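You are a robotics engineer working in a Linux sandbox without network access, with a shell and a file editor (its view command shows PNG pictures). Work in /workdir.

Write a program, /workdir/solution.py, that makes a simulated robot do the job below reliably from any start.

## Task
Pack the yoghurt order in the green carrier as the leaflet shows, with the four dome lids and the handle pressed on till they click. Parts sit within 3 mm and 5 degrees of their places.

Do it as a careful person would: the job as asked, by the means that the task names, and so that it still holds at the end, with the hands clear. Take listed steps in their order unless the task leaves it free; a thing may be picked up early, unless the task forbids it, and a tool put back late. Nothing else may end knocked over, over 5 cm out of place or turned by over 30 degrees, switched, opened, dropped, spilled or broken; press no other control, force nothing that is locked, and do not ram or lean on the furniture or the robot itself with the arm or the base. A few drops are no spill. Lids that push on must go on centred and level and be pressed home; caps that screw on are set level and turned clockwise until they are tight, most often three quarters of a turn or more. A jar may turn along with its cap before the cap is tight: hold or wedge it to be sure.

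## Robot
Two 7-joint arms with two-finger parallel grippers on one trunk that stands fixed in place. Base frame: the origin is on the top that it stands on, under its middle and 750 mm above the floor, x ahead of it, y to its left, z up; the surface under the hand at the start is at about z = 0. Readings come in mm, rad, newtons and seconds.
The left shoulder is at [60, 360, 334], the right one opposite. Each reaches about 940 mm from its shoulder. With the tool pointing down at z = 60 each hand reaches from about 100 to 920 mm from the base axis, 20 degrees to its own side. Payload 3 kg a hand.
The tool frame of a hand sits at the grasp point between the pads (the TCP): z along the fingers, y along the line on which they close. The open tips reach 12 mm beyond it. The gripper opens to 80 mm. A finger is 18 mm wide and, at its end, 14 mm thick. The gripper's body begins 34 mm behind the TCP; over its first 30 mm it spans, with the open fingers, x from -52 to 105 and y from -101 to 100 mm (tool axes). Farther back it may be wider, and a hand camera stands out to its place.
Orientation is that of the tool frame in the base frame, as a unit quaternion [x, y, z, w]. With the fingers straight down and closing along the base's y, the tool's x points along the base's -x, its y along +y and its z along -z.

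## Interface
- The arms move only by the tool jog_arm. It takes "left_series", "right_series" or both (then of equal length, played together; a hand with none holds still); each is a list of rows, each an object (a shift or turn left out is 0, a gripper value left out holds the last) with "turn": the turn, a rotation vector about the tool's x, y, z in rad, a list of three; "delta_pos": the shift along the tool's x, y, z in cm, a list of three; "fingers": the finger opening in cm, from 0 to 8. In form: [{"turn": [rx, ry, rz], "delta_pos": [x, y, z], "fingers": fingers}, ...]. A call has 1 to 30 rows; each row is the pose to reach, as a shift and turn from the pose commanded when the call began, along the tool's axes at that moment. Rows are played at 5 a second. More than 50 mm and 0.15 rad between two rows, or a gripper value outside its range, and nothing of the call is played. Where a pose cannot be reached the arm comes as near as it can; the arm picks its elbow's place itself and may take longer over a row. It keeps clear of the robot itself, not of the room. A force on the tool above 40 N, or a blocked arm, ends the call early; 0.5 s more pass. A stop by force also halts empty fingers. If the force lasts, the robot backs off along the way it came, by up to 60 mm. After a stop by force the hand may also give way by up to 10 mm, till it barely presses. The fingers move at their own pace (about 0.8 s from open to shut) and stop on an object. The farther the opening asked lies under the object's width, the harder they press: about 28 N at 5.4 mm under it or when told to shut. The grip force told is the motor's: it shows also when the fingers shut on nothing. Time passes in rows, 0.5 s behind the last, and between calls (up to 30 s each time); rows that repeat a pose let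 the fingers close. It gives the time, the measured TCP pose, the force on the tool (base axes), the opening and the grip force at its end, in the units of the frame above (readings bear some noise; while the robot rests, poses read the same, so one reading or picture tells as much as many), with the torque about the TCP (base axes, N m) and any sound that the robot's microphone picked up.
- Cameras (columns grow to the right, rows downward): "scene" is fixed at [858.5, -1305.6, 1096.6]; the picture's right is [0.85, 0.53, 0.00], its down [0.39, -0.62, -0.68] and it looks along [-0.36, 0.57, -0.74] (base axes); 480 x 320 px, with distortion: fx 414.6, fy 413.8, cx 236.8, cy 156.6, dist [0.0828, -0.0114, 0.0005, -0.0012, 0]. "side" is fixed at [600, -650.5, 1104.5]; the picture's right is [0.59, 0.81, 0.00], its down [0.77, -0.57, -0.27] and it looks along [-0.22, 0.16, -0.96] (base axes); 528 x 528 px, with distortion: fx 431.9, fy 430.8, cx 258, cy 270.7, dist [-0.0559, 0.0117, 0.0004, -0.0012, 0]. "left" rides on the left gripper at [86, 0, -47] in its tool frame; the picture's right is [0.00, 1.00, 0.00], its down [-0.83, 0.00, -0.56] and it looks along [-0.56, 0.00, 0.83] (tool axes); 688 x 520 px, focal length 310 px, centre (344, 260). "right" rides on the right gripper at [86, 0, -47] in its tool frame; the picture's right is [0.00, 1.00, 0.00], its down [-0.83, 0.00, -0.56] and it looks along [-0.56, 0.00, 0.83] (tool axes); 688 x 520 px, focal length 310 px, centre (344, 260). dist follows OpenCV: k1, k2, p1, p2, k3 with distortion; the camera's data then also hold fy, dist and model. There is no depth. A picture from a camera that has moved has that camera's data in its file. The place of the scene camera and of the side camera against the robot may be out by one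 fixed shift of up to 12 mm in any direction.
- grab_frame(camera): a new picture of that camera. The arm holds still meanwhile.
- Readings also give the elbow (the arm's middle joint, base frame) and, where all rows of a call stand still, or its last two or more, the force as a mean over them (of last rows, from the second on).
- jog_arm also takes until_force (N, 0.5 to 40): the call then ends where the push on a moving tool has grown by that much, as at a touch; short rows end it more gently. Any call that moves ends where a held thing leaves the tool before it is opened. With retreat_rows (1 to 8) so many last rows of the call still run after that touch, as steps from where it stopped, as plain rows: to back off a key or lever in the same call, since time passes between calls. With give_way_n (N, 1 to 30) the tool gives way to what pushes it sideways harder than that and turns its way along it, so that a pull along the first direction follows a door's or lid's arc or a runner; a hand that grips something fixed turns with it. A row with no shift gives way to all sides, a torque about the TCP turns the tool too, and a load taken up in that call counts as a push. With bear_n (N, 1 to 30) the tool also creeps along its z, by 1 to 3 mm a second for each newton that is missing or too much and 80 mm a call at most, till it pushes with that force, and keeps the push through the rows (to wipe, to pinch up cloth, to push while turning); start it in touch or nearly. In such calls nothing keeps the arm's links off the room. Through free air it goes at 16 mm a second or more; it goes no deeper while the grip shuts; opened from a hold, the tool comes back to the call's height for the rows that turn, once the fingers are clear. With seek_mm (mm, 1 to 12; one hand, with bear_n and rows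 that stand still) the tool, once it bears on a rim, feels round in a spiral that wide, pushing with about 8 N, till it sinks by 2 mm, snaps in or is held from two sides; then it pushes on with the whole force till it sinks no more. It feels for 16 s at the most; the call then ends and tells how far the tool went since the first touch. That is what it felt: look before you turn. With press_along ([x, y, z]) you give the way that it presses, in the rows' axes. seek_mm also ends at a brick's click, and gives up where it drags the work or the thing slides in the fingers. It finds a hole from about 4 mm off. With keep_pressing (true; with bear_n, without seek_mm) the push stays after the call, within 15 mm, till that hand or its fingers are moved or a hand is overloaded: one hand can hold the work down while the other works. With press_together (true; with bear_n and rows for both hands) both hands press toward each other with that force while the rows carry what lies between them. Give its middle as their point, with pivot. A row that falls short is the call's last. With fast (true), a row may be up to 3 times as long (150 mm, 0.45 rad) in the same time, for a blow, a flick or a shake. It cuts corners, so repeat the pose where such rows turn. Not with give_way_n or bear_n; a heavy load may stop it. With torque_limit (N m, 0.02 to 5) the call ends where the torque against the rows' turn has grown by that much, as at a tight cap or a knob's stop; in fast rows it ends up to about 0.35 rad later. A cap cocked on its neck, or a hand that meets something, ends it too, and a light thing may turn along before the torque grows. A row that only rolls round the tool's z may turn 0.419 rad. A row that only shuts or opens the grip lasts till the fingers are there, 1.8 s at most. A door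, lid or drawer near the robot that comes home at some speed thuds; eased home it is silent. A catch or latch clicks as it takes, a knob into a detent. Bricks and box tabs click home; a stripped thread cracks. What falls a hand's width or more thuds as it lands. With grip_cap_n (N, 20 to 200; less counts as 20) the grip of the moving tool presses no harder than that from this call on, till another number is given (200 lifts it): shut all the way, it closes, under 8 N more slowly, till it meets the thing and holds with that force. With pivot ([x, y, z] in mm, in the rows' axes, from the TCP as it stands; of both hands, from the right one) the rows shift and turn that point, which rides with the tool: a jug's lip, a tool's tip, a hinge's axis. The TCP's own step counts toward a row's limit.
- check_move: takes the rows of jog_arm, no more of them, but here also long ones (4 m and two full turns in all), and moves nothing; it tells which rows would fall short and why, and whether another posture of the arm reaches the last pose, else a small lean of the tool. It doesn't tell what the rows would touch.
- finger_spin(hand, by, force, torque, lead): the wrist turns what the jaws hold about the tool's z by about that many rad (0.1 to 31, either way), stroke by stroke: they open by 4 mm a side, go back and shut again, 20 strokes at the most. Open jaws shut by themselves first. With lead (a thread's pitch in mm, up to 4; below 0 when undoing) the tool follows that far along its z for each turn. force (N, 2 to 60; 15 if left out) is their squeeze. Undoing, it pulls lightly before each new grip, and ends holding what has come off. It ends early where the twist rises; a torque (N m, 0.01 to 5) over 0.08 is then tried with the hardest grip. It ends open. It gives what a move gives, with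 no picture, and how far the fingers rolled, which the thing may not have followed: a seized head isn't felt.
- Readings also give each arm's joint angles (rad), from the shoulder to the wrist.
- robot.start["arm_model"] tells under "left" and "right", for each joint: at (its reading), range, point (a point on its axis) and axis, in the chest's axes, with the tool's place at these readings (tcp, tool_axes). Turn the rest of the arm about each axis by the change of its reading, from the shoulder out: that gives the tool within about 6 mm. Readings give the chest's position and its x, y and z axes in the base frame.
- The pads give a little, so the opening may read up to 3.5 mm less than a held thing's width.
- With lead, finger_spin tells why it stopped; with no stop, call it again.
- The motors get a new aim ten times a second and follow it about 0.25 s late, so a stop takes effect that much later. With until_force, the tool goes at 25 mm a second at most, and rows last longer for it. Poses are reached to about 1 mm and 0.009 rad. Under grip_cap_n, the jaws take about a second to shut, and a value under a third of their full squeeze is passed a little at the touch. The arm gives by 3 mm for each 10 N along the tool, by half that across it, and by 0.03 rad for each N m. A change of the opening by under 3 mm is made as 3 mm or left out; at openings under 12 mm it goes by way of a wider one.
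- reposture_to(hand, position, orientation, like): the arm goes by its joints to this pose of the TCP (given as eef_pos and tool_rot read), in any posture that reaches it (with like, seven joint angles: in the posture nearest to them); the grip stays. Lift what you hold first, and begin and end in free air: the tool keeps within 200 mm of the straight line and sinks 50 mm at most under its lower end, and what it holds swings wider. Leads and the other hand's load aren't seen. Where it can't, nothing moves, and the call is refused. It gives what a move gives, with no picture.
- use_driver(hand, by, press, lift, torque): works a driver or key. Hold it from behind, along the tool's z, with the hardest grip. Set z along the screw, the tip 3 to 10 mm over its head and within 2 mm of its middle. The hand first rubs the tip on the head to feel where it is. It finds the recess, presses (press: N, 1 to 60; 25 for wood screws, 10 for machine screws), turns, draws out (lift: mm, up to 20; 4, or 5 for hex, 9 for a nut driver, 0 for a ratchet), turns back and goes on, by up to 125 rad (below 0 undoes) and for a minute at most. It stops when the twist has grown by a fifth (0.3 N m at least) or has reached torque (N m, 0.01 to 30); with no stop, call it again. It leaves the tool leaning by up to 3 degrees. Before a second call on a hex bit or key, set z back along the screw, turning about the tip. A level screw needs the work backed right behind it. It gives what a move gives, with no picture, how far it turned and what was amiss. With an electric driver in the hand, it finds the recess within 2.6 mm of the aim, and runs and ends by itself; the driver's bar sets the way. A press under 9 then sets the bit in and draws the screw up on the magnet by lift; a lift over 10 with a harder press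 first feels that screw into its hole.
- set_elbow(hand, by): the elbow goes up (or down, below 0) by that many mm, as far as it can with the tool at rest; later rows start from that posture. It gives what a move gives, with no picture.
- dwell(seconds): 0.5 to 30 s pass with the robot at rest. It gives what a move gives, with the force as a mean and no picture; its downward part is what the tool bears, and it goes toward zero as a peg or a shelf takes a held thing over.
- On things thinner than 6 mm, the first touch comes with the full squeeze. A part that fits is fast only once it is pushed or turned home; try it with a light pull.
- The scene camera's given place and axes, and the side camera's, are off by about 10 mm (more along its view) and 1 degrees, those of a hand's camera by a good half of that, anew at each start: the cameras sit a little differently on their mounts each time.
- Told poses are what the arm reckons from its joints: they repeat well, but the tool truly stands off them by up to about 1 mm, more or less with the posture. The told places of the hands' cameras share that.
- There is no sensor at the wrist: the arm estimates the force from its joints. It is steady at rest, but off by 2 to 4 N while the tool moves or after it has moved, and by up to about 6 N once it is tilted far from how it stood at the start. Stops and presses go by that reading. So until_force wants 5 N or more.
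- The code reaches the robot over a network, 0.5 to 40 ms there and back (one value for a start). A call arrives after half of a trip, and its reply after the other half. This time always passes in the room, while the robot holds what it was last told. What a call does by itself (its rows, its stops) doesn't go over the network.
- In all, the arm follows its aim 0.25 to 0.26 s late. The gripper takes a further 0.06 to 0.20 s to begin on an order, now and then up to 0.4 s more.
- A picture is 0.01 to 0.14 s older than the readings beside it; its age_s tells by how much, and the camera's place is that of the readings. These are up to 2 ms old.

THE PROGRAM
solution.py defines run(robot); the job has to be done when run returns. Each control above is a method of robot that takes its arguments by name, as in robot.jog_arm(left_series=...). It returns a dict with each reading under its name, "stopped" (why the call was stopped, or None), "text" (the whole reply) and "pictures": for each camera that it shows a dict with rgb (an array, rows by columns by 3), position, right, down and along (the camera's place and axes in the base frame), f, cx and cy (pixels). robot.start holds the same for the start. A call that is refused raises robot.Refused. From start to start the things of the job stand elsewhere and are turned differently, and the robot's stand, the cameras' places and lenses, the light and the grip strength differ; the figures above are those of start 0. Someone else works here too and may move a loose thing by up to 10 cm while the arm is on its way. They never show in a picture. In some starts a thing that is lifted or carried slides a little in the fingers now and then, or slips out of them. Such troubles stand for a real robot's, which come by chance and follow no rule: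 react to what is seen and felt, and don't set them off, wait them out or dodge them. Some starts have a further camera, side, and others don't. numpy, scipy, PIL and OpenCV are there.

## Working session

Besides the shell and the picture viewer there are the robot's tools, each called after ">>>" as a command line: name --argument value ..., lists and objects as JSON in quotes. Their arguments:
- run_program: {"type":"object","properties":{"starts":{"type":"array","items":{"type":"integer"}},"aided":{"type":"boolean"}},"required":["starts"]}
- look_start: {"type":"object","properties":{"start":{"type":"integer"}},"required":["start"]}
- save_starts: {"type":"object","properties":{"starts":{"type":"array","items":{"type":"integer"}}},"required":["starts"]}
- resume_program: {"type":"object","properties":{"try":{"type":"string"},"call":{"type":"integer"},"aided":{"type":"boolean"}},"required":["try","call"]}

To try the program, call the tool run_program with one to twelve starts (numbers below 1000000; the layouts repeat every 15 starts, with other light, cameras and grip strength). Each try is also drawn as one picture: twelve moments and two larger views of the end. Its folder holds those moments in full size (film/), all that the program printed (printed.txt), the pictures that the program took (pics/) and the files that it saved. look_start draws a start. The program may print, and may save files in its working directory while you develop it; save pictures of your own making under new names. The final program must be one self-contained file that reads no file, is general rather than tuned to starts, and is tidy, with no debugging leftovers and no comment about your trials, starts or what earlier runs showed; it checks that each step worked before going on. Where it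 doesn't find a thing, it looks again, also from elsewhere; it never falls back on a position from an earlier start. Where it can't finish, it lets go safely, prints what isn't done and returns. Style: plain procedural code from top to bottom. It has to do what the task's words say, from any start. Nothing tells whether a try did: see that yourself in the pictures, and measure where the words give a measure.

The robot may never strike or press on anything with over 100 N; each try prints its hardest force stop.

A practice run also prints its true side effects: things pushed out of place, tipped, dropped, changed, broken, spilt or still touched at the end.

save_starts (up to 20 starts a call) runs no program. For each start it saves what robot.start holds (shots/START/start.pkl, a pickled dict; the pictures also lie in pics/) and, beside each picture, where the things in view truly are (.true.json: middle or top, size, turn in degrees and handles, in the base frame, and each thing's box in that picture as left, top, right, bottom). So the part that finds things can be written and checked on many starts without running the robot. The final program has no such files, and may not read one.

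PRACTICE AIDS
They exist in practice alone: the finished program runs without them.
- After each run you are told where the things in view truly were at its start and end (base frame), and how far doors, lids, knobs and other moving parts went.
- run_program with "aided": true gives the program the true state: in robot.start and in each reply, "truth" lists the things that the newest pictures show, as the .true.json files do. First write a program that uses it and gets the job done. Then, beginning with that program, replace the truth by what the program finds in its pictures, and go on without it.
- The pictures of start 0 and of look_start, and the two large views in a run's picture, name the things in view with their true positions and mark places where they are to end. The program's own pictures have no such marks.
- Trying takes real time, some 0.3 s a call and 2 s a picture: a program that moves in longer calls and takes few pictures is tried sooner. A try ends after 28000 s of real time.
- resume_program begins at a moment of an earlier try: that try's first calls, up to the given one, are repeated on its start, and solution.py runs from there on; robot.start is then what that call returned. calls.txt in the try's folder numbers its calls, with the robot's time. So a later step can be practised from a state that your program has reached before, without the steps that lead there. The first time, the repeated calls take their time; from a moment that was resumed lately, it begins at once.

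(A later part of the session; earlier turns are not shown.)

```bash
cd /workdir && cat src/j_do.py src/k_job.py
```

```text
# ---------------------------------------------------------------- taking and placing a part

TOUCH = 8
PRESS = {"lid": 22, "handle": 32}
NUDGES = (0, 0, 2.5, -2.5, 5, -5)


def holds(world):
    if world["held"] is None or world["reading"]["right_finger_force"] < 1.5:
        return False
    width = world["grip"]["width"]
    return 0.75 * width - 1 < finger_gap(world) < width + 6


def let_go(world, gap, height):
    set_fingers(world, gap)
    world["held"] = None
    glide(world, raised(world["aim"], height), 15, until_force=20)
    refresh_obstacles(world)


def see_held(world, view):
    """Measures how the part sits in the fingers. A lid goes oval between them."""
    part, bare = world["held"], [dict(view, held=[])]
    squash = max(1 - finger_gap(world) / 59, 0) * (part["kind"] == "lid")
    shape = np.diag([1 + 0.18 * squash, 1 - squash, 1, 1])
    part["pose"] = view["tool"] @ world["in_hand"]
    before = scored(world, dict(part, pose=part["pose"] @ shape), bare, [])
    seen = fit(world, before, bare, [2, 0.4, 2, 0.7, 3, 0.7], view["tool"][:3, :3], [])
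    seen["pose"] = seen["pose"] @ np.linalg.inv(shape)
    trace("held", before["score"], seen["score"], seen["points"], *turned(np.linalg.inv(view["tool"]) @ seen["pose"], world["in_hand"], part), finger_gap(world), world["reading"]["right_finger_force"], truth(world, seen))
    if seen["points"] > 20 and seen["score"] > max(0.3, before["score"] + 0.12 * (part["kind"] in PLATES)):
        part["pose"], world["in_hand"] = seen["pose"], np.linalg.inv(view["tool"]) @ seen["pose"]


def pick(world, plan):
    """Takes a part and lifts it, and tells whether it is in the hand."""
    part, grip = plan["part"], plan["grip"]
    part["pose"] = plan["tool"] @ np.linalg.inv(grip["pose"])
    set_fingers(world, grip["opening"])
    if not travel(world, plan["joints"]):
        return False
    for height in (32, 0):
        view = look(world)
        if block_of(part):
            follow(world, block_of(part), [view])
        seen = fit(world, part, [view], small_spread(part))
        trace("see", seen["score"], seen["points"], centre(seen) - centre(part), tilt(seen["pose"]), truth(world, seen))
        if not is_there(world, seen, [view], 0.6):
            let_go(world, grip["opening"], 5 if height else PICK_HOVER - 32)
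            return False
        part.update(seen)
        target = raised(part["pose"] @ grip["pose"], height)
        glide(world, target, 8, until_force=TOUCH + 2)
        if norm(between(world["aim"], target)[0]) > 4:
            let_go(world, grip["opening"], 40)
            return False
    set_fingers(world, 0)
    world.update(held=part, grip=grip, in_hand=np.linalg.inv(world["aim"]) @ part["pose"])
    trace("gripped", finger_gap(world), world["reading"]["right_finger_force"])
    if not holds(world):
        let_go(world, grip["opening"], PICK_HOVER)
        return False
    part["home"] = part.pop("seat", part.get("home"))
    refresh_obstacles(world)
    glide(world, raised(world["aim"], PICK_HOVER), 12)
    trace("lifted", finger_gap(world), world["reading"]["right_finger_force"])
    if holds(world):
        see_held(world, look(world))
    return holds(world)


def bring(world, goals):
    """Carries the held part till it hovers over a goal, and gives the plan for setting it there."""
    for attempt in range(4):
        plan = plan_place(world, world["held"], dict(world["grip"], pose=np.linalg.inv(world["in_hand"])), goals, 40)
        trace("bring", plan and (round(plan["cost"], 1), plan["drop"], plan["joints"]))
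        if plan and travel(world, plan["joints"]) and holds(world):
            return plan
        if plan is None or not holds(world):
            break
        world["doubt"] += 2
    return None


def aim_at_seat(world, seat, view):
    """Where the view puts a seat: in the carrier, or on what is packed below it."""
    pose = seat_pose(world, seat)
    below = [thing for thing in world["things"] if thing.get("seat", ())[:3] == seat[:3]]
    if below:
        top = max(below, key=lambda thing: thing["seat"][3])
        seen = fit(world, top, [view], [1, 1, 0.5, 0, 0, 0])
        trace("below", seen["score"], seen["points"], centre(seen) - centre(top), (top["pose"] - pose)[:2, 3])
        if seen["score"] > 0.3 and seen["points"] > 25:
            top["pose"] = seen["pose"]
        pose[:2, 3] = top["pose"][:2, 3]
    return pose


def line_up(world, plan, height):
    """Looks at the held part and its seat, and moves it to a height over the seat.

    Gives the tool's pose for the part to be home; None if the part or the seat's block is gone.
    """
    view = look(world)
    if not holds(world):
        return None
    see_held(world, view)
    if not follow(world, block_of(plan["goal"]), [view]):
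        return None
    stance = np.linalg.inv(plan["goal"]["poses"][0]) @ plan["pose"]
    target = aim_at_seat(world, plan["goal"]["seat"], view) @ stance @ np.linalg.inv(world["in_hand"])
    glide(world, shift(z=height) @ target, 8, until_force=TOUCH + 2)
    return target


def insert(world, plan):
    """Puts the held part into its seat, and tells whether it went home."""
    kind = world["held"]["kind"]
    force = PRESS.get(kind, 0) * (block_of(plan["goal"]) == "carrier")
    entry = SEAT_DEPTH[kind] - plan["drop"] + 6
    if line_up(world, plan, entry) is None:
        return False
    for nudge in NUDGES if kind in PLATES else (0, 0, 0):
        target = line_up(world, plan, entry)
        if target is None:
            return False
        if nudge:
            target = shift(*nudge * np.cross(target[:3, Y], [0, 0, 1])) @ target
            glide(world, shift(z=entry) @ target, 8)
        clicks = world["clicks"]
        glide(world, shift(z=3 * (force > 0)) @ target, 2.5, until_force=TOUCH)
        short = tool_pose(world)[Z, 3] - target[Z, 3]
        trace("inserted", short, world["reading"]["right_contact_force"], finger_gap(world))
        if force and short < 12 and world["clicks"] == clicks:
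            glide(world, shift(z=-force / 2 - 3) @ target, 1, until_force=force)
            trace("pressed", tool_pose(world)[Z, 3] - target[Z, 3], world["reading"]["right_contact_force"], finger_gap(world))
            glide(world, tool_pose(world), 3)
        if world["clicks"] > clicks if force else short < 3.5 and holds(world):
            world["held"]["pose"] = shift(z=-plan["drop"]) @ target @ world["in_hand"]
            return True
        glide(world, shift(z=entry + 4) @ target, 6)
    return False


def sits_in(world, part, seat):
    off = between(seat_pose(world, seat), part["pose"])[0]
    return norm(off[:2]) < 3 and abs(off[Z]) < 3 and tilt(part["pose"]) < 5


def confirm(world, part, seat):
    """Looks whether a part that was let go sits in its seat."""
    for second_look in (False, True):
        views = look_around(world, centre(part), 3) if second_look else [look(world)]
        if views and follow(world, seat[0], views):
            seen = fit(world, part, views, small_spread(part))
            trace("confirm", seen["score"], seen["points"], between(seat_pose(world, seat), seen["pose"])[0], tilt(seen["pose"]), truth(world, seen))
            if is_there(world, seen, views) and sits_in(world, seen, seat):
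                part["pose"][:2, 3] = seen["pose"][:2, 3]
                return True
    return False


def set_aside(world):
    """Sets the held part down on the mat, and tells whether that was done."""
    part = world["held"]
    plan = bring(world, spare_goals(world, part))
    if plan is None:
        return False
    see_held(world, look(world))
    target = plan["pose"] @ np.linalg.inv(world["in_hand"])
    glide(world, shift(z=8) @ target, 8, until_force=TOUCH + 2)
    if glide(world, shift(z=-12) @ target, 1.5, until_force=TOUCH - 2):
        glide(world, shift(z=PICK_HOVER) @ target, 8)
        return False
    part["pose"] = tool_pose(world) @ world["in_hand"]
    trace("set aside", centre(part), tilt(part["pose"]))
    let_go(world, world["grip"]["opening"], PICK_HOVER)
    return True


def seat_held(world, seat):
    """Puts the held part into a seat and lets go, and tells whether it sits there."""
    part = world["held"]
    for attempt in range(3):
        place = bring(world, [seat_goal(world, part["kind"], seat)])
        if place and insert(world, place):
            let_go(world, world["grip"]["width"] + LOOSE, place["hover"])
            clicked = part["kind"] in PRESS and seat[0] == "carrier"
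            if clicked or confirm(world, part, seat):
                part["seat"] = seat
            break
        if not place or not holds(world):
            break
        glide(world, shift(z=PLACE_HOVER) @ world["aim"], 8)
        look_again(world, seat_pose(world, seat)[:3, 3], seat[0])
    return "seat" in part


def transfer(world, kind, seat):
    """One try at filling a seat. A part that can't go there at once is moved to a better place."""
    plan = plan_next(world, kind, seat)
    if plan is None:
        trace("no plan", kind)
        parts = unpacked(world, kind)
        return look_again(world, centre(parts[0]) if parts else seat_pose(world, seat)[:3, 3], kind)
    part = plan["part"]
    trace("PLAN", kind, seat[1:3], centre(part), tilt(part["pose"]), "cost", plan["cost"], "lean", np.degrees(np.arctan2(plan["grip"]["pose"][Z, X], -plan["grip"]["pose"][Z, Z])), "w", plan["grip"]["width"], "drop", plan["place"]["drop"], "seat" in plan["place"]["goal"])
    if pick(world, plan):
        if block_of(plan["place"]["goal"]) and seat_held(world, seat):
            return
        if holds(world) and part["home"]:
            seat_held(world, part["home"])
        for attempt in range(3):
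            if holds(world):
                set_aside(world)
    if world["held"]:
        trace("LOST", finger_gap(world), world["reading"]["right_finger_force"], tool_pose(world)[:3, 3])
        part["pose"] = tool_pose(world) @ world["in_hand"]
        let_go(world, world["grip"]["opening"], 20)
        forget(world, part)
    look_again(world, centre(part), kind)
# ---------------------------------------------------------------- the job

# The leaflet's steps: each part's kind and its seat.
STEPS = [
    [("pot", ("carrier", x, y, 4)) for x, y in POT_POCKETS],
    [("berry" if x * y > 0 else "granola", ("carrier", x, y, 56.3)) for x, y in POT_POCKETS],
    [("lid", ("carrier", x, y, 60.5)) for x, y in POT_POCKETS],
    [("honey", ("carrier", x, y, 12.5)) for x, y in HONEY_POCKETS],
    [("spoon", ("carrier", x, y, 6)) for x, y in SPOON_SLOTS],
    [("handle", ("carrier", 0, 0, 8))],
]


def open_seats(world, step):
    filled = [thing.get("seat") for thing in world["things"]]
    return [(kind, seat) for kind, seat in step if seat not in filled]


def pack(world):
    """Goes through the leaflet's steps. Seats near the arm's foot are hardest, so they come first."""
    for step in STEPS:
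        for kind, seat in sorted(step, key=lambda item: norm(seat_pose(world, item[1])[:2, 3] - SHOULDER[:2])):
            for attempt in range(7):
                if open_seats(world, [(kind, seat)]) and world["vain_searches"] < 3:
                    world["doubt"] = attempt / 2
                    transfer(world, kind, seat)
        if open_seats(world, step):
            return


def run(robot):
    world = dict(robot=robot, reading=robot.start, clicks=0, doubt=0, vain_searches=0, floor=160, things=[], held=None, refused=[],
                 random=np.random.default_rng(0))
    world["aim"] = tool_pose(world)
    refresh_obstacles(world)
    glide(world, shift(z=max(330 - world["aim"][Z, 3], 0)) @ world["aim"])
    if park_left_arm(world) and take_stock(world):
        pack(world)
        look_at(world, centre(things_of(world, "carrier")[0]), 380, 0, 34)
    left = [kind for step in STEPS for kind, _ in open_seats(world, step)]
    print("Not packed: " + ", ".join(left) if left else "The order is packed.")
```

```bash
cd /workdir && cat src/c_arm.py src/d_move.py src/i_see.py
```

```text
# ---------------------------------------------------------------- the arm and its clearance

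SHOULDER = np.array([60.0, -360.0, 334.0])
JOINT_LOW = np.array([-2.862, -1.728, -2.862, 0.105, -2.862, -0.576, -3.648])
JOINT_HIGH = np.array([2.862, 1.728, 2.862, 3.037, 2.862, 3.124, 2.077])
WRIST_ROLLS = np.linspace(-3.5, 1.95, 130)
ELBOW_LEAST_X, ELBOW_LEAST_Z = -100.0, 440.0  # a wall stands behind the arm, and the leaflet beside it
SELF_MARGIN = 40  # the robot keeps this far from itself
CAMERA = np.array([[0, -0.827, -0.562, 85.8], [1, 0, 0, 0], [0, -0.562, 0.827, -47.4], [0, 0, 0, 1]])


def arm_frames(joints):
    """Frames of the upper arm, the elbow, the wrist and the tool."""
    q = np.moveaxis(joints, -1, 0)
    upper = shift(*SHOULDER) @ turn(Z, q[0]) @ turn(Y, q[1]) @ turn(Z, q[2])
    elbow = upper @ shift(82.5, 0, 316) @ turn(Y, q[3])
    wrist = elbow @ shift(-82.5, 0, 384) @ turn(Z, q[4]) @ turn(Y, q[5])
    return upper, elbow, wrist, wrist @ shift(-88, 0, 207) @ turn(Z, q[6])


def postures(tool):
    """Joint angles that reach a tool pose, four for each wrist roll; NaN where there are none."""
    wrist = tool[..., None, :, :] @ turn(Z, -WRIST_ROLLS) @ shift(88, 0, -207)
    axes, reach = wrist[..., :3, :3], wrist[..., :3, 3] - SHOULDER
    seen = np.einsum("...ij,...i->...j", axes, reach)
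    upper, fore = np.hypot(82.5, 316), np.hypot(82.5, 384)
    found = []
    with np.errstate(invalid="ignore", divide="ignore"):
        inner = np.arccos((upper ** 2 + fore ** 2 - norm(reach) ** 2) / (2 * upper * fore))
        q4 = np.pi + np.arctan(82.5 / 316) + np.arctan(82.5 / 384) - inner
        across = 82.5 * np.cos(q4) - 316 * np.sin(q4) - 82.5
        along = 82.5 * np.sin(q4) + 316 * np.cos(q4) + 384
        for side in (1, -1):
            swing = np.arccos(along / np.hypot(seen[..., X], seen[..., Z]))
            q6 = (np.arctan2(-seen[..., X], seen[..., Z]) + side * swing + 2) % (2 * np.pi) - 2
            ahead = np.cos(q6) * seen[..., X] + np.sin(q6) * seen[..., Z]
            q5 = -np.arctan2(seen[..., Y] / across, ahead / across)
            m = axes @ (turn(Y, -q6) @ turn(Z, -q5) @ turn(Y, -q4))[..., :3, :3]
            for s in (1, -1):
                q1 = np.arctan2(s * m[..., Y, Z], s * m[..., X, Z])
                q3 = np.arctan2(s * m[..., Z, Y], -s * m[..., Z, X])
                q2 = s * np.arccos(m[..., Z, Z])
                found.append(np.stack([q1, q2, q3, q4, q5, q6, WRIST_ROLLS + 0 * q4], -1))
    return np.concatenate(found, -2)


def joint_room(joints):
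    return np.nan_to_num(np.minimum(joints - JOINT_LOW, JOINT_HIGH - joints), nan=-1.0)


def arm_room(world, joints):
    """How far the arm's links stay from the wall, the table, the things and the robot itself."""
    upper, elbow, wrist, tool = arm_frames(joints)
    upper_end = (upper @ shift(z=316))[..., :3, 3]
    wall = np.minimum(upper_end[..., X], elbow[..., X, 3]) - ELBOW_LEAST_X
    moving = np.concatenate([
        carried(elbow, np.array([[-82.5, 0, 200], [-82.5, 0, 290]])),
        carried(wrist, np.array([[0, 0, 0], [-88, 0, -25], [-88, 0, 60.0]])),
        carried(tool, np.array([[0, 65, -68], [0, -65, -68], [85, 0, -72], [0, 0, -15.0]]))], -2)
    radii = np.array([62, 70, 62, 52, 55, 42, 42, 32, 35])
    posts = np.array([[60, -360, z] for z in (40, 110, 180, 260, 334)]
                     + [[0, 0, z] for z in range(40, 800, 60)], float)
    housing = carried(shift(*SHOULDER) @ turn(Z, joints[..., 0]), np.array([[0, 88, 0], [0, -88, 0.0]]))
    links = np.concatenate([carried(upper, np.array([[0, 0, 90], [0, 0, 180.0]])), housing], -2)
    to_links = norm(moving[..., None, :] - links[..., None, :, :]) - 50
    to_links[..., :2, :2] = np.inf
    own = np.minimum(norm(moving[..., None, :] - posts).min(-1) - 76, to_links.min(-1)) - SELF_MARGIN
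    things = world["tree"].query(moving[..., :5, :])[0] - radii[:5]
    table = moving[..., :5, Z] - radii[:5] - world["floor"]
    return np.minimum.reduce([wall + 10, upper_end[..., Z] - ELBOW_LEAST_Z + 10,
                              (own - radii).min(-1), things.min(-1), table.min(-1)])


def hand_boxes(gap):
    """The hand as boxes in the tool frame, each from its low to its high corner; fingers first."""
    g = gap / 2
    finger = np.array([[[-9, g, -7], [9, g + 14, 12]], [[-10, g + 2, -16], [10, g + 19, -7]],
                       [[-11, g + 6, -36], [11, g + 27, -16]]])
    body = np.array([[[-22, -96, -50], [22, 96, -34]], [[-29, -103, -105], [29, 103, -44]],
                     [[-53, -19, -105], [-28, 19, -44]], [[28, -24, -105], [106, 24, -46]]])
    return np.concatenate([finger, finger * [1, -1, 1], body])


def box_corners(boxes):
    picks = grid([0, 1], [0, 1], [0, 1])
    return boxes[:, picks, [X, Y, Z]]


def hand_room(tools, boxes, cloud, floor):
    """For each tool pose, how far the boxes stay from the points of a cloud and from the floor."""
    middles, halves = boxes.mean(1), np.abs(boxes[:, 1] - boxes[:, 0]) / 2
    corners = box_corners(boxes).reshape(-1, 3)
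    low, high = corners.min(0) - 30, corners.max(0) + 30
    room = []
    for tool in tools.reshape(-1, 4, 4):
        points = (cloud - tool[:3, 3]) @ tool[:3, :3]
        points = points[((points > low) & (points < high)).all(1)]
        beyond = np.abs(points[:, None] - middles) - halves
        gaps = norm(np.maximum(beyond, 0)) + np.minimum(beyond.max(-1), 0)
        room.append(min(gaps.min(initial=30), carried(tool, corners)[:, Z].min() - floor))
    return np.reshape(room, tools.shape[:-2])


def best_posture(world, tools, near):
    """A posture at the first tool pose from which the others can be reached, and its cost."""
    joints = postures(tools)
    room = joint_room(joints)
    margin = np.minimum(room[0].min(-1), room[:, :, 3:].min((0, 2)))
    usable = np.flatnonzero(margin > 0.05)
    if len(usable) == 0:
        return None, np.inf
    joints, margin = joints[:, usable], margin[usable]
    clear = arm_room(world, joints).min(0)
    cost = (40 * np.maximum(0.25 - margin, 0) ** 2 / 0.25 + np.maximum(50 - clear, 0) / 20
            + 6 * (np.abs(joints[0, :, 4]) > 1.7) + sum(8 * (norm(joints[0] - other) < 0.5) for other in world["refused"])
            + np.abs(joints[0]) @ [0.1, 0, 0.35, 0, 0.9, 0, 0] + np.abs(joints[0] - near).sum(-1) / 10)
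    cost[clear < 10] = np.inf
    return joints[0, np.argmin(cost)], cost.min()


def way_is_clear(world, start, end):
    """Whether the arm can go straight from one posture to another, the tool staying fairly level."""
    share = np.linspace(0, 1, int(np.abs(end - start).max() / 0.06) + 3)[:, None]
    joints = start + share * (end - start)
    tools = arm_frames(joints)[3]
    path = tools[:, :3, 3]
    leans = 180 - tilt(tools)
    if (norm(path - path[0] - share * (path[-1] - path[0])).max() > 130
            or path[:, Z].min() < min(path[0, Z], path[-1, Z]) - 35
            or leans.max() > max(leans[0], leans[-1], 40) + 10):
        return False
    arm = arm_room(world, joints)
    if arm.min() < min(arm[0], arm[-1], 20) - 5:
        return False
    hand = hand_room(tools, moving_boxes(world), world["cloud"], world["floor"])
    ease = np.minimum(norm(path - path[0]) / 8 + hand[0], norm(path - path[-1]) / 8 + hand[-1]) - 3
    return (hand >= np.minimum(ease, 15)).all()


def find_way(world, goal, straight):
    """Postures to pass through to the goal posture, or None; the straight way only if that is allowed.

    Ways are grown from both ends till two of them meet.
    """
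    start = np.array(world["reading"]["right_joint angles"])
    if straight and way_is_clear(world, start, goal):
        return [goal]
    trees = [[start]], [[goal]]
    for attempt in range(500):
        ends = [tree[world["random"].integers(len(tree))][-1] for tree in trees]
        via = random_posture(world, *ends, min(0.4 + attempt / 60, 1.5))
        if via is None:
            continue
        links = [next((way + [via] for way in sorted(tree, key=lambda way: norm(way[-1] - via) + len(way) / 3)[:3]
                       if way_is_clear(world, way[-1], via)), None) for tree in trees]
        if all(links):
            return shortened(world, links[0] + links[1][-2::-1], straight)
        for tree, link in zip(trees, links):
            tree += [link] if link else []
    return None


def shortened(world, way, straight):
    """The way after its start, without the postures that can be left out."""
    for i in range(len(way) - 2, 0, -1):
        if (straight or len(way) > 3) and way_is_clear(world, way[i - 1], way[i + 1]):
            del way[i]
    return way[1:]


def random_posture(world, start, goal, spread):
    """A posture in free air somewhere above the way between two others, or None."""
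    random = world["random"]
    middle = start + random.uniform(0, 1) * (goal - start)
    tool = arm_frames(middle)[3]
    tool[Z, 3] = np.clip(tool[Z, 3], arm_frames(np.array([start, goal]))[3][:, Z, 3].min(), 350)
    lift = [30, 0, 60, 0, 0, 0] + random.normal(0, [40, 40, 35, 0.12, 0.12, 0.25])
    tool = stepped(tool, spread * lift)
    joints = postures(tool)
    joints = joints[joint_room(joints).min(-1) > 0.06]
    joints = joints[arm_room(world, joints) > 20]
    if len(joints) == 0 or hand_room(tool, moving_boxes(world), world["cloud"], world["floor"]) < 20:
        return None
    return joints[np.argmin(norm(joints - middle))]


# ---------------------------------------------------------------- moving


def note(world, reply):
    """Keeps a reply's readings, and tells whether its move ran to the end."""
    world["reading"] = reply
    world["clicks"] += "snap" in str(reply.get("heard", ""))
    shift_off, turn_off = between(world["aim"], tool_pose(world))
    arrived = not reply["stopped"] and norm(shift_off) < 2.5 and norm(turn_off) < 0.025
    sprung = not reply["stopped"] and norm(np.array(reply["right_contact_force"])) > 7
    if not arrived and not sprung:
        world["aim"] = tool_pose(world)
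    return arrived


def tool_pose(world, hand="right"):
    pose = shift(*world["reading"][hand + "_eef_pos"])
    pose[:3, :3] = Rotation.from_quat(world["reading"][hand + "_tool_rot"]).as_matrix()
    return pose


def finger_gap(world):
    return world["reading"]["right_finger_gap"]


def straight_rows(start, end, step):
    move, spin = between(start, end)
    count = int(min(max(norm(move) / step, norm(spin) / 0.12), 29)) + 1
    return [{"delta_pos": list(move * i / count / 10), "turn": list(spin * i / count)}
            for i in range(1, count + 1)]


def glide(world, target, step=25, **options):
    """Moves the tool along a straight line, and tells whether it got there."""
    rows = straight_rows(world["aim"], target, step)
    world["aim"] = target
    return note(world, world["robot"].jog_arm(right_series=rows, **options))


def set_fingers(world, gap, force=20):
    rows = [{"fingers": gap / 10}] * 2
    note(world, world["robot"].jog_arm(right_series=rows, grip_cap_n=force))


def swing(world, joints):
    """Moves the arm by its joints, and tells whether it got there. The robot may refuse the way."""
    tool = arm_frames(joints)[3]
    reply = world["robot"].reposture_to(hand="right", position=list(tool[:3, 3]), like=list(joints),
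                                        orientation=list(Rotation.from_matrix(tool[:3, :3]).as_quat()))
    world["aim"] = tool
    return note(world, reply)


def travel(world, goal):
    """Takes the arm through free air to a posture, and tells whether it got there."""
    for straight in (True, False, False):
        way = find_way(world, goal, straight)
        try:
            return way is not None and all(swing(world, joints) for joints in way)
        except world["robot"].Refused:
            trace("   REFUSED", np.array(world["reading"]["right_joint angles"]), way)
            continue
    world["refused"].append(goal)
    return False


def park_left_arm(world):
    """Takes the left hand up and away to its own side."""
    for place in (None, (500, 350)):
        start = tool_pose(world, "left")
        end = start.copy()
        end[:3, 3] = *(place or start[:2, 3]), 350
        note(world, world["robot"].jog_arm(left_series=straight_rows(start, end, 40)))
    return tool_pose(world, "left")[Y, 3] > 250


# ---------------------------------------------------------------- looking about

SURVEY = [((x, y, 20), 375, (y - SHOULDER[Y]) / 14, lean)
          for x, lean, way in ((230, 48, 1), (480, 28, -1)) for y in range(-880, 0, 160)[::way]]
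AROUND = [(290, 0, 34), (290, 70, 25), (290, -80, 25), (310, 170, -8), (300, -20, 55)]


def look_at(world, target, distance, yaw, lean):
    """A list with a view of a point from about that way; empty if the arm can't take one."""
    for farther, turned, leaned in sorted(grid([0, 60], [0, 25, -25, 60, -60, 180], [0, 15, -15, -35]),
                                          key=lambda change: np.abs(change) @ [0.5, 0.6, 1]):
        aim = CAMERA @ [0, -0.12 * (distance + farther), distance + farther, 1]
        tool = shift(*target) @ pointing_down(yaw + turned, lean + leaned) @ shift(*-aim[:3])
        if hand_room(tool, moving_boxes(world), world["cloud"], max(world["floor"], 100)) > 20:
            joints, cost = best_posture(world, tool[None], world["reading"]["right_joint angles"])
            if cost < 5 and np.abs(joints[4]) < 2 and travel(world, joints):
                return [look(world)]
    return []


def survey(world, twist=0):
    """Views of the whole table."""
    return [view for target, distance, yaw, lean in SURVEY for view in look_at(world, target, distance, yaw + twist, lean)]


def look_around(world, target, count=3, twist=0):
    return [view for distance, yaw, lean in AROUND[:count] for view in look_at(world, target, distance, yaw + twist, lean)]


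def calibrate(world, views, twist):
    """Finds the carrier, and from views all round it where the camera sits on the hand."""
    world["mount"] = CAMERA
    for pose in carrier_guesses(world, views):
        around = look_around(world, pose[:3, 3] + [0, 0, HEIGHTS["carrier"]], len(AROUND), twist)
        if len(around) > 2:
            carrier = fit(world, dict(kind="carrier", pose=pose), around[:1], [8, 8, 6, 0, 0, 2])
            carrier["pose"][Z, 3] = MAT_TOP
            views += around
            for share in (1, 0.4):
                carrier = fit(world, carrier, views_of(world, views, centre(carrier), 10),
                              share * np.array([6, 6, 0, 0, 0, 1]), mount_spread=share * np.array([4, 4, 7, 0.5, 0.5, 0.5]))
            trace("calibrated", carrier["score"], carrier["pose"][:3, 3], between(CAMERA, world["mount"]))
            if carrier["score"] > 0.45:
                world["things"].append(carrier)
                return True
    return False


def find_missing(world, views):
    for kind in COUNTS:
        if missing(world, kind) and kind == "leaflet":
            find_leaflet(world, views)
        elif missing(world, kind):
            find_kind(world, views, kind)
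    refresh_obstacles(world)


def take_stock(world):
    """Looks over the table till all things are found, and tells whether the job can begin."""
    for twist in (0, 30, -30):
        views = survey(world, twist)
        if things_of(world, "carrier") or calibrate(world, views, twist):
            find_missing(world, views)
        if not things_of(world, "spoon") + things_of(world, "handle"):
            world["things"] = [thing for thing in world["things"] if thing["kind"] != "rack"]
        trace("stock", twist, {kind: missing(world, kind) for kind in COUNTS if missing(world, kind)})
        if not any(missing(world, kind) for kind in COUNTS):
            break
    if missing(world, "carrier") or missing(world, "leaflet"):
        return False
    on_mat = [carried(thing["pose"], SURFACES[thing["kind"]])[:, :2] for thing in world["things"]
              if tilt(thing["pose"]) < 4 and abs(thing["pose"][Z, 3] - MAT_TOP) < 4]
    world["mat"], world["floor"] = hull_planes(np.vstack(on_mat)), MAT_TOP
    return True


def is_there(world, thing, views, share=0.75):
    return thing["score"] > share * LEAST_SCORE[thing["kind"]] and colour_share(world, thing, views) > 0.12


def forget(world, thing):
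    world["things"] = [other for other in world["things"] if other is not thing]


def follow(world, kind, views, search_too=False):
    """Moves the carrier or the rack, with all in it, to where the views show it, and tells whether they do."""
    for block in things_of(world, kind):
        seen = fit(world, block, views, small_spread(block))
        if search_too and not is_there(world, seen, views, 1):
            anew = dict(world, things=[])
            find_kind(anew, views, kind)
            seen = (anew["things"] or [seen])[0]
            if seen["pose"][:3, X] @ block["pose"][:3, X] < 0:
                seen["pose"] = seen["pose"] @ turn(Z, np.pi)
        trace(kind, seen["score"], seen["points"], (seen["pose"] - block["pose"])[:3, 3])
        if is_there(world, seen, views):
            move = seen["pose"] @ np.linalg.inv(block["pose"])
            for thing in world["things"]:
                if thing is block or block_of(thing) == kind:
                    thing["pose"] = move @ thing["pose"]
            return True
    return False


def update_things(world, views):
    """Checks the loose things that the views show, and finds those that are gone or missing."""
    for thing in world["things"]:
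        near = views_of(world, views, centre(thing))
        if len(near) < 2 or thing["kind"] == "leaflet" or block_of(thing) == "carrier" or thing is world["held"]:
            continue
        if thing["kind"] in BLOCKS:
            follow(world, thing["kind"], near, True)
            continue
        seen = fit(world, thing, near, small_spread(thing))
        if is_there(world, seen, near, 0.9):
            thing.update(seen)
        elif seen["points"] > 30:
            trace("gone", thing["kind"], centre(thing), seen["score"])
            forget(world, thing)
    find_missing(world, views)


def look_again(world, place, kind):
    """Looks round a place, and then over the whole table, till no thing of the kind is missing."""
    twist = world["random"].uniform(-25, 25)
    views = look_around(world, [*place[:2], 30], 3, twist)
    update_things(world, views)
    if missing(world, kind):
        update_things(world, views + survey(world, twist))
        world["vain_searches"] += missing(world, kind) > 0


def small_spread(thing):
    if thing["kind"] in BLOCKS:
        return [2, 2, 1, 0, 0, 0.7]
    if thing["kind"] in PLATES:
        return [0.7] * 6 if block_of(thing) else [2] * 6
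    return [2.5, 2.5, 1.8, 3, 3, 0]
```

```bash
cd /workdir && cat src/g_find.py src/h_plan.py
```

```text
# ---------------------------------------------------------------- finding things

CELL = 2.0
MAP_X, MAP_Y = np.arange(40, 700, CELL), np.arange(-1100, 150, CELL)
YAWS = np.radians(np.arange(0, 180, 3))
COUNTS = {"leaflet": 1, "carrier": 1, "rack": 1, "handle": 1, "spoon": 4,
          "pot": 4, "honey": 2, "berry": 2, "granola": 2, "lid": 4}
LEAST_SCORE = {"carrier": 0.4, "rack": 0.4, "handle": 0.3, "spoon": 0.27,
               "pot": 0.36, "honey": 0.28, "berry": 0.28, "granola": 0.28, "lid": 0.25}

# A part's colour, and circles (radius, height) on which it shows.
COLOURS = {"pot": ("blue", [(25.1, 37), (26.2, 48)]), "honey": ("amber", [(17.1, 8), (17.1, 27)]),
           "berry": ("purple", [(12, 21.7), (21, 21.7)]), "granola": ("brown", [(12, 21.7), (21, 21.7)])}


def hue_is(colour, name):
    """Which of the RGB values have a part's colour."""
    red, green, blue = np.moveaxis(colour + 4.0, -1, 0)
    if name == "green":
        return (green > 1.25 * red) & (green > 1.05 * blue)
    if name == "blue":
        return (blue > 1.45 * red) & (green > 1.22 * red)
    if name == "purple":
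        return (red > 1.2 * green) & (blue > 1.15 * green)
    if name == "amber":
        return (red > 1.1 * green) & (green > 1.9 * blue)
    return (red > 1.1 * green) & (green > 1.05 * blue)


def from_above(world, views, level, feature):
    """The mean over the views of a feature of the table's map, with all taken to lie at one level."""
    points = grid(MAP_X, MAP_Y, [level]).reshape(len(MAP_X), len(MAP_Y), 3)
    total, count = 0, 0.3
    for view in views:
        places = project(world, view, points)
        eye = camera_pose(world, view)[:3, 3]
        valid = sample(view["free"], places) * (norm(points - eye) < 1.75 * (eye[Z] - level))
        total, count = total + valid * feature(sample(view["colour"], places)), count + valid
    return total / count


def edge_directions(colour):
    """Edges as complex numbers: twice their normal's angle, with a length from 0 to 1."""
    root = np.sqrt(colour + 8)
    slope = cv2.Sobel(root, -1, 0, 1) + 1j * cv2.Sobel(root, -1, 1, 0)
    return (slope ** 2).sum(2) / ((np.abs(slope) ** 2).sum(2) + 2.5)


def peaks(score, count, apart):
    """Places and values of the highest peaks of a map."""
    score = score.astype(np.float32)
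    top = score >= cv2.dilate(score, np.ones((int(2 * apart / CELL) + 1,) * 2, np.uint8))
    i, j = np.nonzero(top & (score > 1e-3))
    order = np.argsort(-score[i, j])[:count]
    return [(MAP_X[i[k]], MAP_Y[j[k]], score[i[k], j[k]]) for k in order]


def search(image, points, values, yaws, count, apart=20):
    """Poses (x, y, yaw) where a pattern of points with values best matches a map.

    A complex map and values hold edge directions, which turn with the pattern.
    """
    half = int(norm(points[:, :2]).max() / CELL) + 5
    scores = []
    for yaw in yaws:
        cells = np.round(carried(turn(Z, yaw), points)[:, :2] / CELL).astype(int) + half
        pattern = np.zeros((2 * half + 1,) * 2, complex)
        np.add.at(pattern, tuple(cells.T), values * (np.exp(2j * yaw) if np.iscomplexobj(values) else 1))
        scores.append(sum(
            cv2.filter2D(part(image).astype(np.float32), -1, cv2.GaussianBlur(part(pattern).copy(), (0, 0), 0.9),
                         borderType=cv2.BORDER_CONSTANT) for part in (np.real, np.imag)[:1 + np.iscomplexobj(values)]))
    turned = np.take(yaws, np.argmax(scores, 0))
    return [(x, y, turned[np.searchsorted(MAP_X, x), np.searchsorted(MAP_Y, y)])
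            for x, y, _ in peaks(np.max(scores, 0), count, apart)]


def directions(ways):
    return -(ways[:, X] + 1j * ways[:, Y]) ** 2


def carrier_guesses(world, views):
    """Where the map shows a green top with pockets."""
    length, width, top, openings = BLOCKS["carrier"]
    green = from_above(world, views, MAT_TOP + top, lambda colour: hue_is(colour, "green"))
    points = grid(span(-141, 141, CELL), span(-101, 101, CELL), [0])
    values = np.where((np.abs(points[:, :2]) < [length / 2, width / 2]).all(1), 1.0, -1.0)
    for x, y, radius in openings[:6]:
        values[norm(points[:, :2] - [x, y]) < radius] = 0
    return [shift(x, y, MAT_TOP) @ turn(Z, yaw) for x, y, yaw in search(green, points, values, YAWS, 1)]


def rack_guesses(world, views):
    length, width, top, _ = BLOCKS["rack"]
    points, ways = rectangle(0, 0, 0, length / 2, width / 2, CELL)
    image = from_above(world, views, MAT_TOP + top, edge_directions)
    return [shift(x, y, MAT_TOP) @ turn(Z, yaw) for x, y, yaw in search(image, points, directions(ways), YAWS, 8)]


def standing_guesses(world, views, kind):
    """Where the map shows a circle like the part's top."""
    radius, top = PROFILES[kind][-1]
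    points, ways = circle(0, 0, 0, radius, 90)
    image = from_above(world, views, MAT_TOP - 2 + top, edge_directions)
    return [shift(x, y, MAT_TOP - 2) for x, y, _ in search(image, points, directions(ways), [0.0], 40)]


def lying_guesses(world, views, kind):
    """Poses on its side, all round each patch of the part's colour."""
    name, circles = COLOURS[kind]
    radius, offset = np.mean(circles, 0)
    image = from_above(world, views, radius + 5, lambda colour: hue_is(colour, name))
    return [shift(x, y, radius + 5) @ turn(Z, yaw) @ turn(Y, np.radians(lean)) @ shift(z=-offset)
            for x, y, share in peaks(cv2.GaussianBlur(image, (0, 0), 4), 10, 40) if share > 0.15
            for yaw in np.arange(8) * np.pi / 4 for lean in (55, 85)]


def rack_seats(world, kind):
    return [("rack", side * x, side * y, 4) for side in (1, -1) for x, y in RACK_SLOTS[kind] if things_of(world, "rack")]


def seat_pose(world, seat):
    """A seat is the kind of its block and a place in that block's frame."""
    return things_of(world, seat[0])[0]["pose"] @ shift(*seat[1:])


def block_of(thing):
    """The carrier or the rack, if the thing sits in one."""
    return thing.get("seat", [None])[0]


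def guesses(world, views, kind):
    """Lists of guesses at a thing, the likelier lists first, each with its spread."""
    if kind in BLOCKS:
        poses = (carrier_guesses if kind == "carrier" else rack_guesses)(world, views)
        yield [dict(kind=kind, pose=pose) for pose in poses], [6, 6, 2, 0, 0, 2]
    elif kind in PLATES:
        yield [dict(kind=kind, pose=seat_pose(world, seat), seat=seat) for seat in rack_seats(world, kind)], [1.5] * 6
    else:
        yield [dict(kind=kind, pose=pose) for pose in standing_guesses(world, views, kind)], [4, 4, 3, 9, 9, 0]
        if kind in ("pot", "honey"):
            yield [dict(kind=kind, pose=pose) for pose in lying_guesses(world, views, kind)], [5, 5, 6, 11, 11, 0]


def shown_colours(world, thing, views, circles):
    """The colours that the views show on some circles of a round part, where these face the camera."""
    points = np.vstack([circle(0, 0, z, r, 24)[0] for r, z in circles])
    normals = np.where(points[:, 2:] > HEIGHTS[thing["kind"]], [0, 0, 1], points * [1, 1, 0] / norm(points[:, :2])[:, None])
    spots, colours = carried(thing["pose"], points), []
    for view in views:
        rays = (np.linalg.inv(thing["pose"]) @ camera_pose(world, view))[:3, 3] - points
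        shown = ((normals * rays).sum(1) > 0.4 * norm(rays)) & in_sight(world, view, spots, neighbours(world, thing))
        colours.append(sample(view["colour"], project(world, view, spots)[None])[0][shown])
    return np.vstack(colours)


def colour_share(world, thing, views):
    """How much of the part's coloured area shows that colour; a third if the views show none of the area."""
    if thing["kind"] not in COLOURS:
        return 1.0
    name, circles = COLOURS[thing["kind"]]
    hits = hue_is(shown_colours(world, thing, views, circles), name)
    return (hits.sum() + 1) / (len(hits) + 3)


def cap_end_first(world, jar, views):
    """A honey jar with its frame the right way up: the gold cap is less red than the honey."""
    redness = []
    for level in (5, 40):
        colours = shown_colours(world, jar, views, [(17, level)]) + 8
        redness.append(np.log(colours[:, 0] / colours[:, 1]).mean() if len(colours) else np.nan)
    trace("redness", np.array(redness) * 100)
    if redness[1] > redness[0] + 0.04:
        flipped = dict(jar, pose=jar["pose"] @ shift(z=HEIGHTS["honey"]) @ turn(Y, np.pi))
        return fit(world, flipped, views, small_spread(jar))
    return jar


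def views_of(world, views, point, most=6):
    """The views that show a point best."""
    around = point + np.array([[0, 0, 0], [15, 15, 0], [-15, -15, 0]])
    seeing = [view for view in views if in_sight(world, view, around, []).all()]
    return sorted(seeing, key=lambda view: norm(camera_pose(world, view)[:3, 3] - point))[:most]


def things_of(world, kind):
    return [thing for thing in world["things"] if thing["kind"] == kind]


def missing(world, kind):
    return COUNTS[kind] - len(things_of(world, kind))


def place_is_taken(world, thing):
    """Whether a known thing is in the middle of this one, or the other way round."""
    for other in world["things"]:
        for outer, inner in ((other, thing), (thing, other)):
            planes = HULLS[outer["kind"]] @ np.linalg.inv(outer["pose"])
            if (planes @ np.r_[centre(inner), 1]).max() < (0 if outer["kind"] in BLOCKS else 8):
                return True
    return False


def find_kind(world, views, kind):
    """Adds the missing things of one kind that the views show."""
    for guessed, spread in guesses(world, views, kind):
        found = []
        for thing in guessed:
            near = views_of(world, views, centre(thing))
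            if len(near) > 1 and not place_is_taken(world, thing) and colour_share(world, thing, near) > 0.12:
                thing = fit(world, thing, near, spread)
                if thing["score"] > 0.6 * LEAST_SCORE[kind]:
                    thing = fit(world, thing, near, np.multiply(spread, 0.6))
                    found += [thing] * int(colour_share(world, thing, near) > 0.2)
        found.sort(key=lambda thing: -thing["score"])
        trace("cands", kind, [(round(t["score"], 2), *centre(t).round().astype(int).tolist()) for t in found[:8]])
        for thing in found:
            if missing(world, kind) and thing["score"] > LEAST_SCORE[kind] and not place_is_taken(world, thing):
                near = views_of(world, views, centre(thing))
                world["things"].append(cap_end_first(world, thing, near) if kind == "honey" else thing)
        if not missing(world, kind):
            return


def triangulated(world, first, second):
    """Points in space from the features that two views share."""
    sift = cv2.SIFT_create(contrastThreshold=0.02)
    (spots, marks), (other_spots, other_marks) = [
        sift.detectAndCompute(cv2.cvtColor(view["rgb"], cv2.COLOR_RGB2GRAY), view["free"]) for view in (first, second)]
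    pairs = [a for a, b in cv2.BFMatcher().knnMatch(marks, other_marks, 2) if a.distance < 0.8 * b.distance]
    if not pairs:
        return np.zeros((0, 3))
    places = np.array([[spots[pair.queryIdx].pt, other_spots[pair.trainIdx].pt] for pair in pairs])
    rays = (places - first["lens"][1]) / first["lens"][0]
    cameras = [np.linalg.inv(camera_pose(world, view))[:3] for view in (first, second)]
    points = cv2.triangulatePoints(*cameras, rays[:, 0].T, rays[:, 1].T)
    points = (points[:3] / points[3]).T
    return points[norm(project(world, first, points) - places[:, 0]) < 1]


def find_leaflet(world, views):
    """Adds the leaflet's stand: the sloping plane with the most printed features, fitted to its lines."""
    points = np.vstack([triangulated(world, view, other) for i, view in enumerate(views) for other in views[:i][-3:]])
    points = points[(points[:, Z] > 70) & (points[:, Z] < 300) & (np.abs(points[:, X]) < 400)]
    best = []
    for yaw in np.radians(np.arange(-40, 41)):
        levels = points @ (turn(Z, yaw) @ turn(Y, LEAFLET_SLOPE))[:3, Z]
        for level in levels:
            on_plane = np.abs(levels - level) < 3.5
            if on_plane.sum() > len(best):
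                best, foot = points[on_plane], turn(Z, yaw) @ shift(levels[on_plane].mean() / np.sin(LEAFLET_SLOPE))
    if len(best) > 15:
        guessed = [dict(kind="leaflet", pose=foot @ shift(y=np.median(best @ foot[:3, Y]) + y)) for y in range(-120, 121, 20)]
        near = sorted(views, key=lambda view: norm(view["tool"][:3, 3] - centre(guessed[6])))[:8]
        found = [fit(world, thing, near, [2, 7, 0, 0, 0, 0.7], others=[]) for thing in guessed]
        trace("leaflet", len(best), [(round(t["score"], 2), t["points"], int(t["pose"][Y, 3])) for t in found])
        world["things"].append(max(found, key=lambda thing: thing["score"]))
# ---------------------------------------------------------------- planning grips and ways

# Ways to grip a part: the turn about its axis, how high over its foot the fingertips end, its width
# there, the opening to take it with, and a cost.
GRIPS = {
    "pot": [(0, 35, 54, 76, 0)],
    "berry": [(0, 11, 50, 70, 0)],
    "granola": [(0, 11, 50, 70, 0)],
    "lid": [(0, 10.5, 58, 78, 0)],
    "honey": [(0, 26, 33, 54, 0), (0, 35, 33, 54, 1)],
    "spoon": [(90, 75, 23, 36, 0), (0, 80, 2, 20, 3)],
    "handle": [(0, 118, 4, 24, 0)],
}

# Where on its axis a part that has fallen over may be gripped.
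SIDE_LEVELS = {"pot": (44, 30), "honey": (34, 24)}

# How deep a part goes into its seat, and how far short of that it may be let go.
SEAT_DEPTH = {"pot": 30, "berry": 8, "granola": 8, "lid": 18, "honey": 22, "spoon": 28, "handle": 26}
DROPS = {"pot": (0, 8), "honey": (0, 6, 12, 17, 21), "spoon": (0, 8, 16)}
PICK_HOVER, PLACE_HOVER, LOOSE = 60, 25, 9


def refresh_obstacles(world):
    world["cloud"] = cloud_of([thing for thing in world["things"] if thing is not world["held"]])
    world["tree"] = cKDTree(world["cloud"])


def cloud_of(things):
    """Points on the things and on the arm's own foot."""
    foot = [circle(*SHOULDER[:2], z, 72, 30)[0] for z in span(0, 260, 16)]
    return np.vstack(foot + [carried(thing["pose"], SURFACES[thing["kind"]]) for thing in things])


def moving_boxes(world):
    boxes = hand_boxes(finger_gap(world))
    if world["held"] is None:
        return boxes
    points = carried(world["in_hand"], SURFACES[world["held"]["kind"]])
    return np.concatenate([boxes, [[points.min(0), points.max(0)]]])


def spins(kind):
    """The turns about its own axis after which a part looks the same."""
    return turn(Z, np.radians(np.arange(0, 360, 180 if kind in PLATES else 15)))


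def side_grip(level, lean, back):
    return shift(z=level) @ pointing_down(0, lean) @ shift(z=-back)


def grips(part):
    """The grips on a part, cheapest first, each with the tool's pose in the part's frame."""
    kind, found = part["kind"], []
    for yaw, tips, width, opening, cost in GRIPS[kind]:
        for lean in range(-30, 71, 10):
            level = tips + 12 * np.cos(np.radians(lean)) + 9 * abs(np.sin(np.radians(lean)))
            edge_on = (yaw == 90 and lean > 35) * (2 if lean < 45 else 12)
            found.append(dict(pose=shift(z=level) @ pointing_down(yaw, lean), width=width, opening=opening,
                              cost=cost + abs(lean - 3) / 20 + edge_on))
    if kind in SIDE_LEVELS and tilt(part["pose"]) > 35:
        for level, lean, back in grid(SIDE_LEVELS[kind], [-100, -85, -70, -45, -40, 50, 55, 60, 75, 90], [0, 6]):
            found.append(dict(found[0], pose=side_grip(level, lean, back), cost=abs(lean) / 20 + (6 - back) / 12))
    return sorted(found, key=lambda grip: grip["cost"])


def levelled(part):
    """A part's pose; a round one is turned about its axis till its y is level."""
    pose = part["pose"]
    return pose if part["kind"] in PLATES else pose @ turn(Z, np.arctan2(pose[Z, Y], pose[Z, X]))


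def raised(tools, height):
    """Tool poses moved upward, as far as that goes without a shift along the line of closing."""
    up = [0, 0, 1] - tools[..., Z, Y, None] * tools[..., :3, Y]
    return shift(*np.moveaxis(height * up / norm(up)[..., None], -1, 0)) @ tools


def best_reach(world, tools, gap, hover, cloud, floor, limit):
    """Of some tool poses the one best reached from above: its cost, index and hover posture."""
    boxes = hand_boxes(gap)
    lowest = carried(tools, box_corners(boxes).reshape(-1, 3))[..., Z].min(-1)
    cloud = cloud[norm(cloud - tools[0, :3, 3]) < 420]
    best = limit, None, None
    for i in np.flatnonzero((lowest > floor + 1) & (tilt(tools) > 105) & (np.abs(tools[:, Z, Y]) < 0.5)):
        if hand_room(tools[i], boxes, cloud, -np.inf) < 1.5:
            continue
        path = np.array([raised(tools[i], share * hover) for share in (1, 0.5, 0.25, 0)])
        joints, cost = best_posture(world, path[[0, 3]], world["reading"]["right_joint angles"])
        if cost < best[0]:
            room = hand_room(path, boxes, cloud, -np.inf).min()
            cost += max(12 - room, 0) ** 2 / 20 + world["random"].uniform(0, world["doubt"])
            if room > 1.5 and cost < best[0]:
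                best = cost, i, joints
    return best


def plan_pick(world, part, grip, limit):
    tools = levelled(part) @ spins(part["kind"]) @ grip["pose"]
    cloud = cloud_of([thing for thing in world["things"] if thing is not part])
    floor = np.clip(carried(part["pose"], SURFACES[part["kind"]])[:, Z].min() + 3, 3, MAT_TOP)
    cost, i, joints = best_reach(world, tools, grip["opening"], PICK_HOVER, cloud, floor, limit)
    return None if i is None else dict(cost=cost, part=part, grip=grip, tool=tools[i], joints=joints)


def plan_place(world, part, grip, goals, limit):
    """The best way to bring a part, held like this, to one of the goals."""
    kind, best = part["kind"], None
    for goal in goals:
        block = block_of(goal)
        cloud = cloud_of([thing for thing in world["things"] if thing is not part and not (block and (
            thing["kind"] == block or norm(thing["pose"][:2, 3] - goal["poses"][0, :2, 3]) < 10))])
        floor = MAT_TOP + HEIGHTS.get(block, 0)
        for drop in DROPS.get(kind, (0,)) if block else (0,):
            poses = shift(z=drop) @ goal["poses"]
            hover = SEAT_DEPTH[kind] - drop + PLACE_HOVER if block else PICK_HOVER
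            extra = goal["cost"] + drop / 12 + (drop / 15) ** 2
            if extra < limit:
                cost, i, joints = best_reach(world, poses @ grip["pose"], grip["width"] + LOOSE, hover, cloud, floor,
                                             limit - extra)
                if i is not None:
                    limit = cost + extra
                    best = dict(cost=limit, goal=goal, pose=poses[i], drop=drop, hover=hover, joints=joints)
    return best


def plan_transfer(world, part, goals, limit=40):
    """The best pick of a part that lets it be brought to one of the goals."""
    best = None
    for grip in grips(part):
        pick = grip["cost"] + 1 < limit and plan_pick(world, part, grip, limit - grip["cost"] - 0.5)
        place = pick and plan_place(world, part, grip, goals, limit - grip["cost"] - pick["cost"])
        if place:
            limit = grip["cost"] + pick["cost"] + place["cost"]
            best = dict(pick, place=place, cost=limit)
    return best


def seat_goal(world, kind, seat):
    return dict(seat=seat, poses=seat_pose(world, seat) @ spins(kind), cost=0)


def spare_spots(world, part):
    """The middles of the roomiest free places on the mat."""
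    others = cKDTree(cloud_of([thing for thing in world["things"] if thing is not part])[:, :2])
    spots = grid(MAP_X[::8], MAP_Y[::8])
    spots = spots[(spots @ world["mat"][:, :2].T + world["mat"][:, 2]).max(1) < -25]
    room = others.query(spots)[0]
    worth = np.minimum(room, 130) - np.abs(norm(spots - SHOULDER[:2]) - 480) / 4
    chosen = []
    for i in np.argsort(-worth):
        if len(chosen) < 3 and room[i] > 50 and all(norm(spots[i] - other) > 70 for other in chosen):
            chosen.append(spots[i])
    return chosen


def spare_goals(world, part):
    """Goals where a round part can be left to be taken again: on its foot, or else with its top to the arm."""
    kind, goals = part["kind"], []
    for spot in spare_spots(world, part):
        goals.append(dict(poses=shift(*spot, MAT_TOP) @ spins(kind), cost=0))
        if kind in SIDE_LEVELS:
            inward = np.arctan2(SHOULDER[Y] - spot[Y], SHOULDER[X] - spot[X])
            lying = turn(Y, np.radians(84 if kind == "pot" else 90)) @ shift(z=-HEIGHTS[kind] / 2)
            level = MAT_TOP - carried(lying, SURFACES[kind])[:, Z].min()
            poses = shift(*spot, level) @ turn(Z, inward + np.radians([0, 30, -30, 60, -60])) @ lying
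            righting = dict(grips(part)[0], pose=side_grip(SIDE_LEVELS[kind][0], 60, 6))
            goals += [dict(poses=pose @ turn(Z, [0, np.pi]), cost=15) for pose in poses
                      if plan_pick(world, dict(part, pose=pose), righting, 6)]
    return goals


def unpacked(world, kind):
    return [thing for thing in things_of(world, kind) if block_of(thing) != "carrier"]


def plan_next(world, kind, seat):
    """The best plan to fill a seat; or else to move a part to where it can be gripped better."""
    parts = sorted(unpacked(world, kind), key=lambda part: tilt(part["pose"]) > 35)
    best = None
    for part in parts:
        best = plan_transfer(world, part, [seat_goal(world, kind, seat)], best["cost"] if best else 30) or best
    for part in parts:
        if best is None and kind in PROFILES:
            best = plan_transfer(world, part, spare_goals(world, part))
    return best
```

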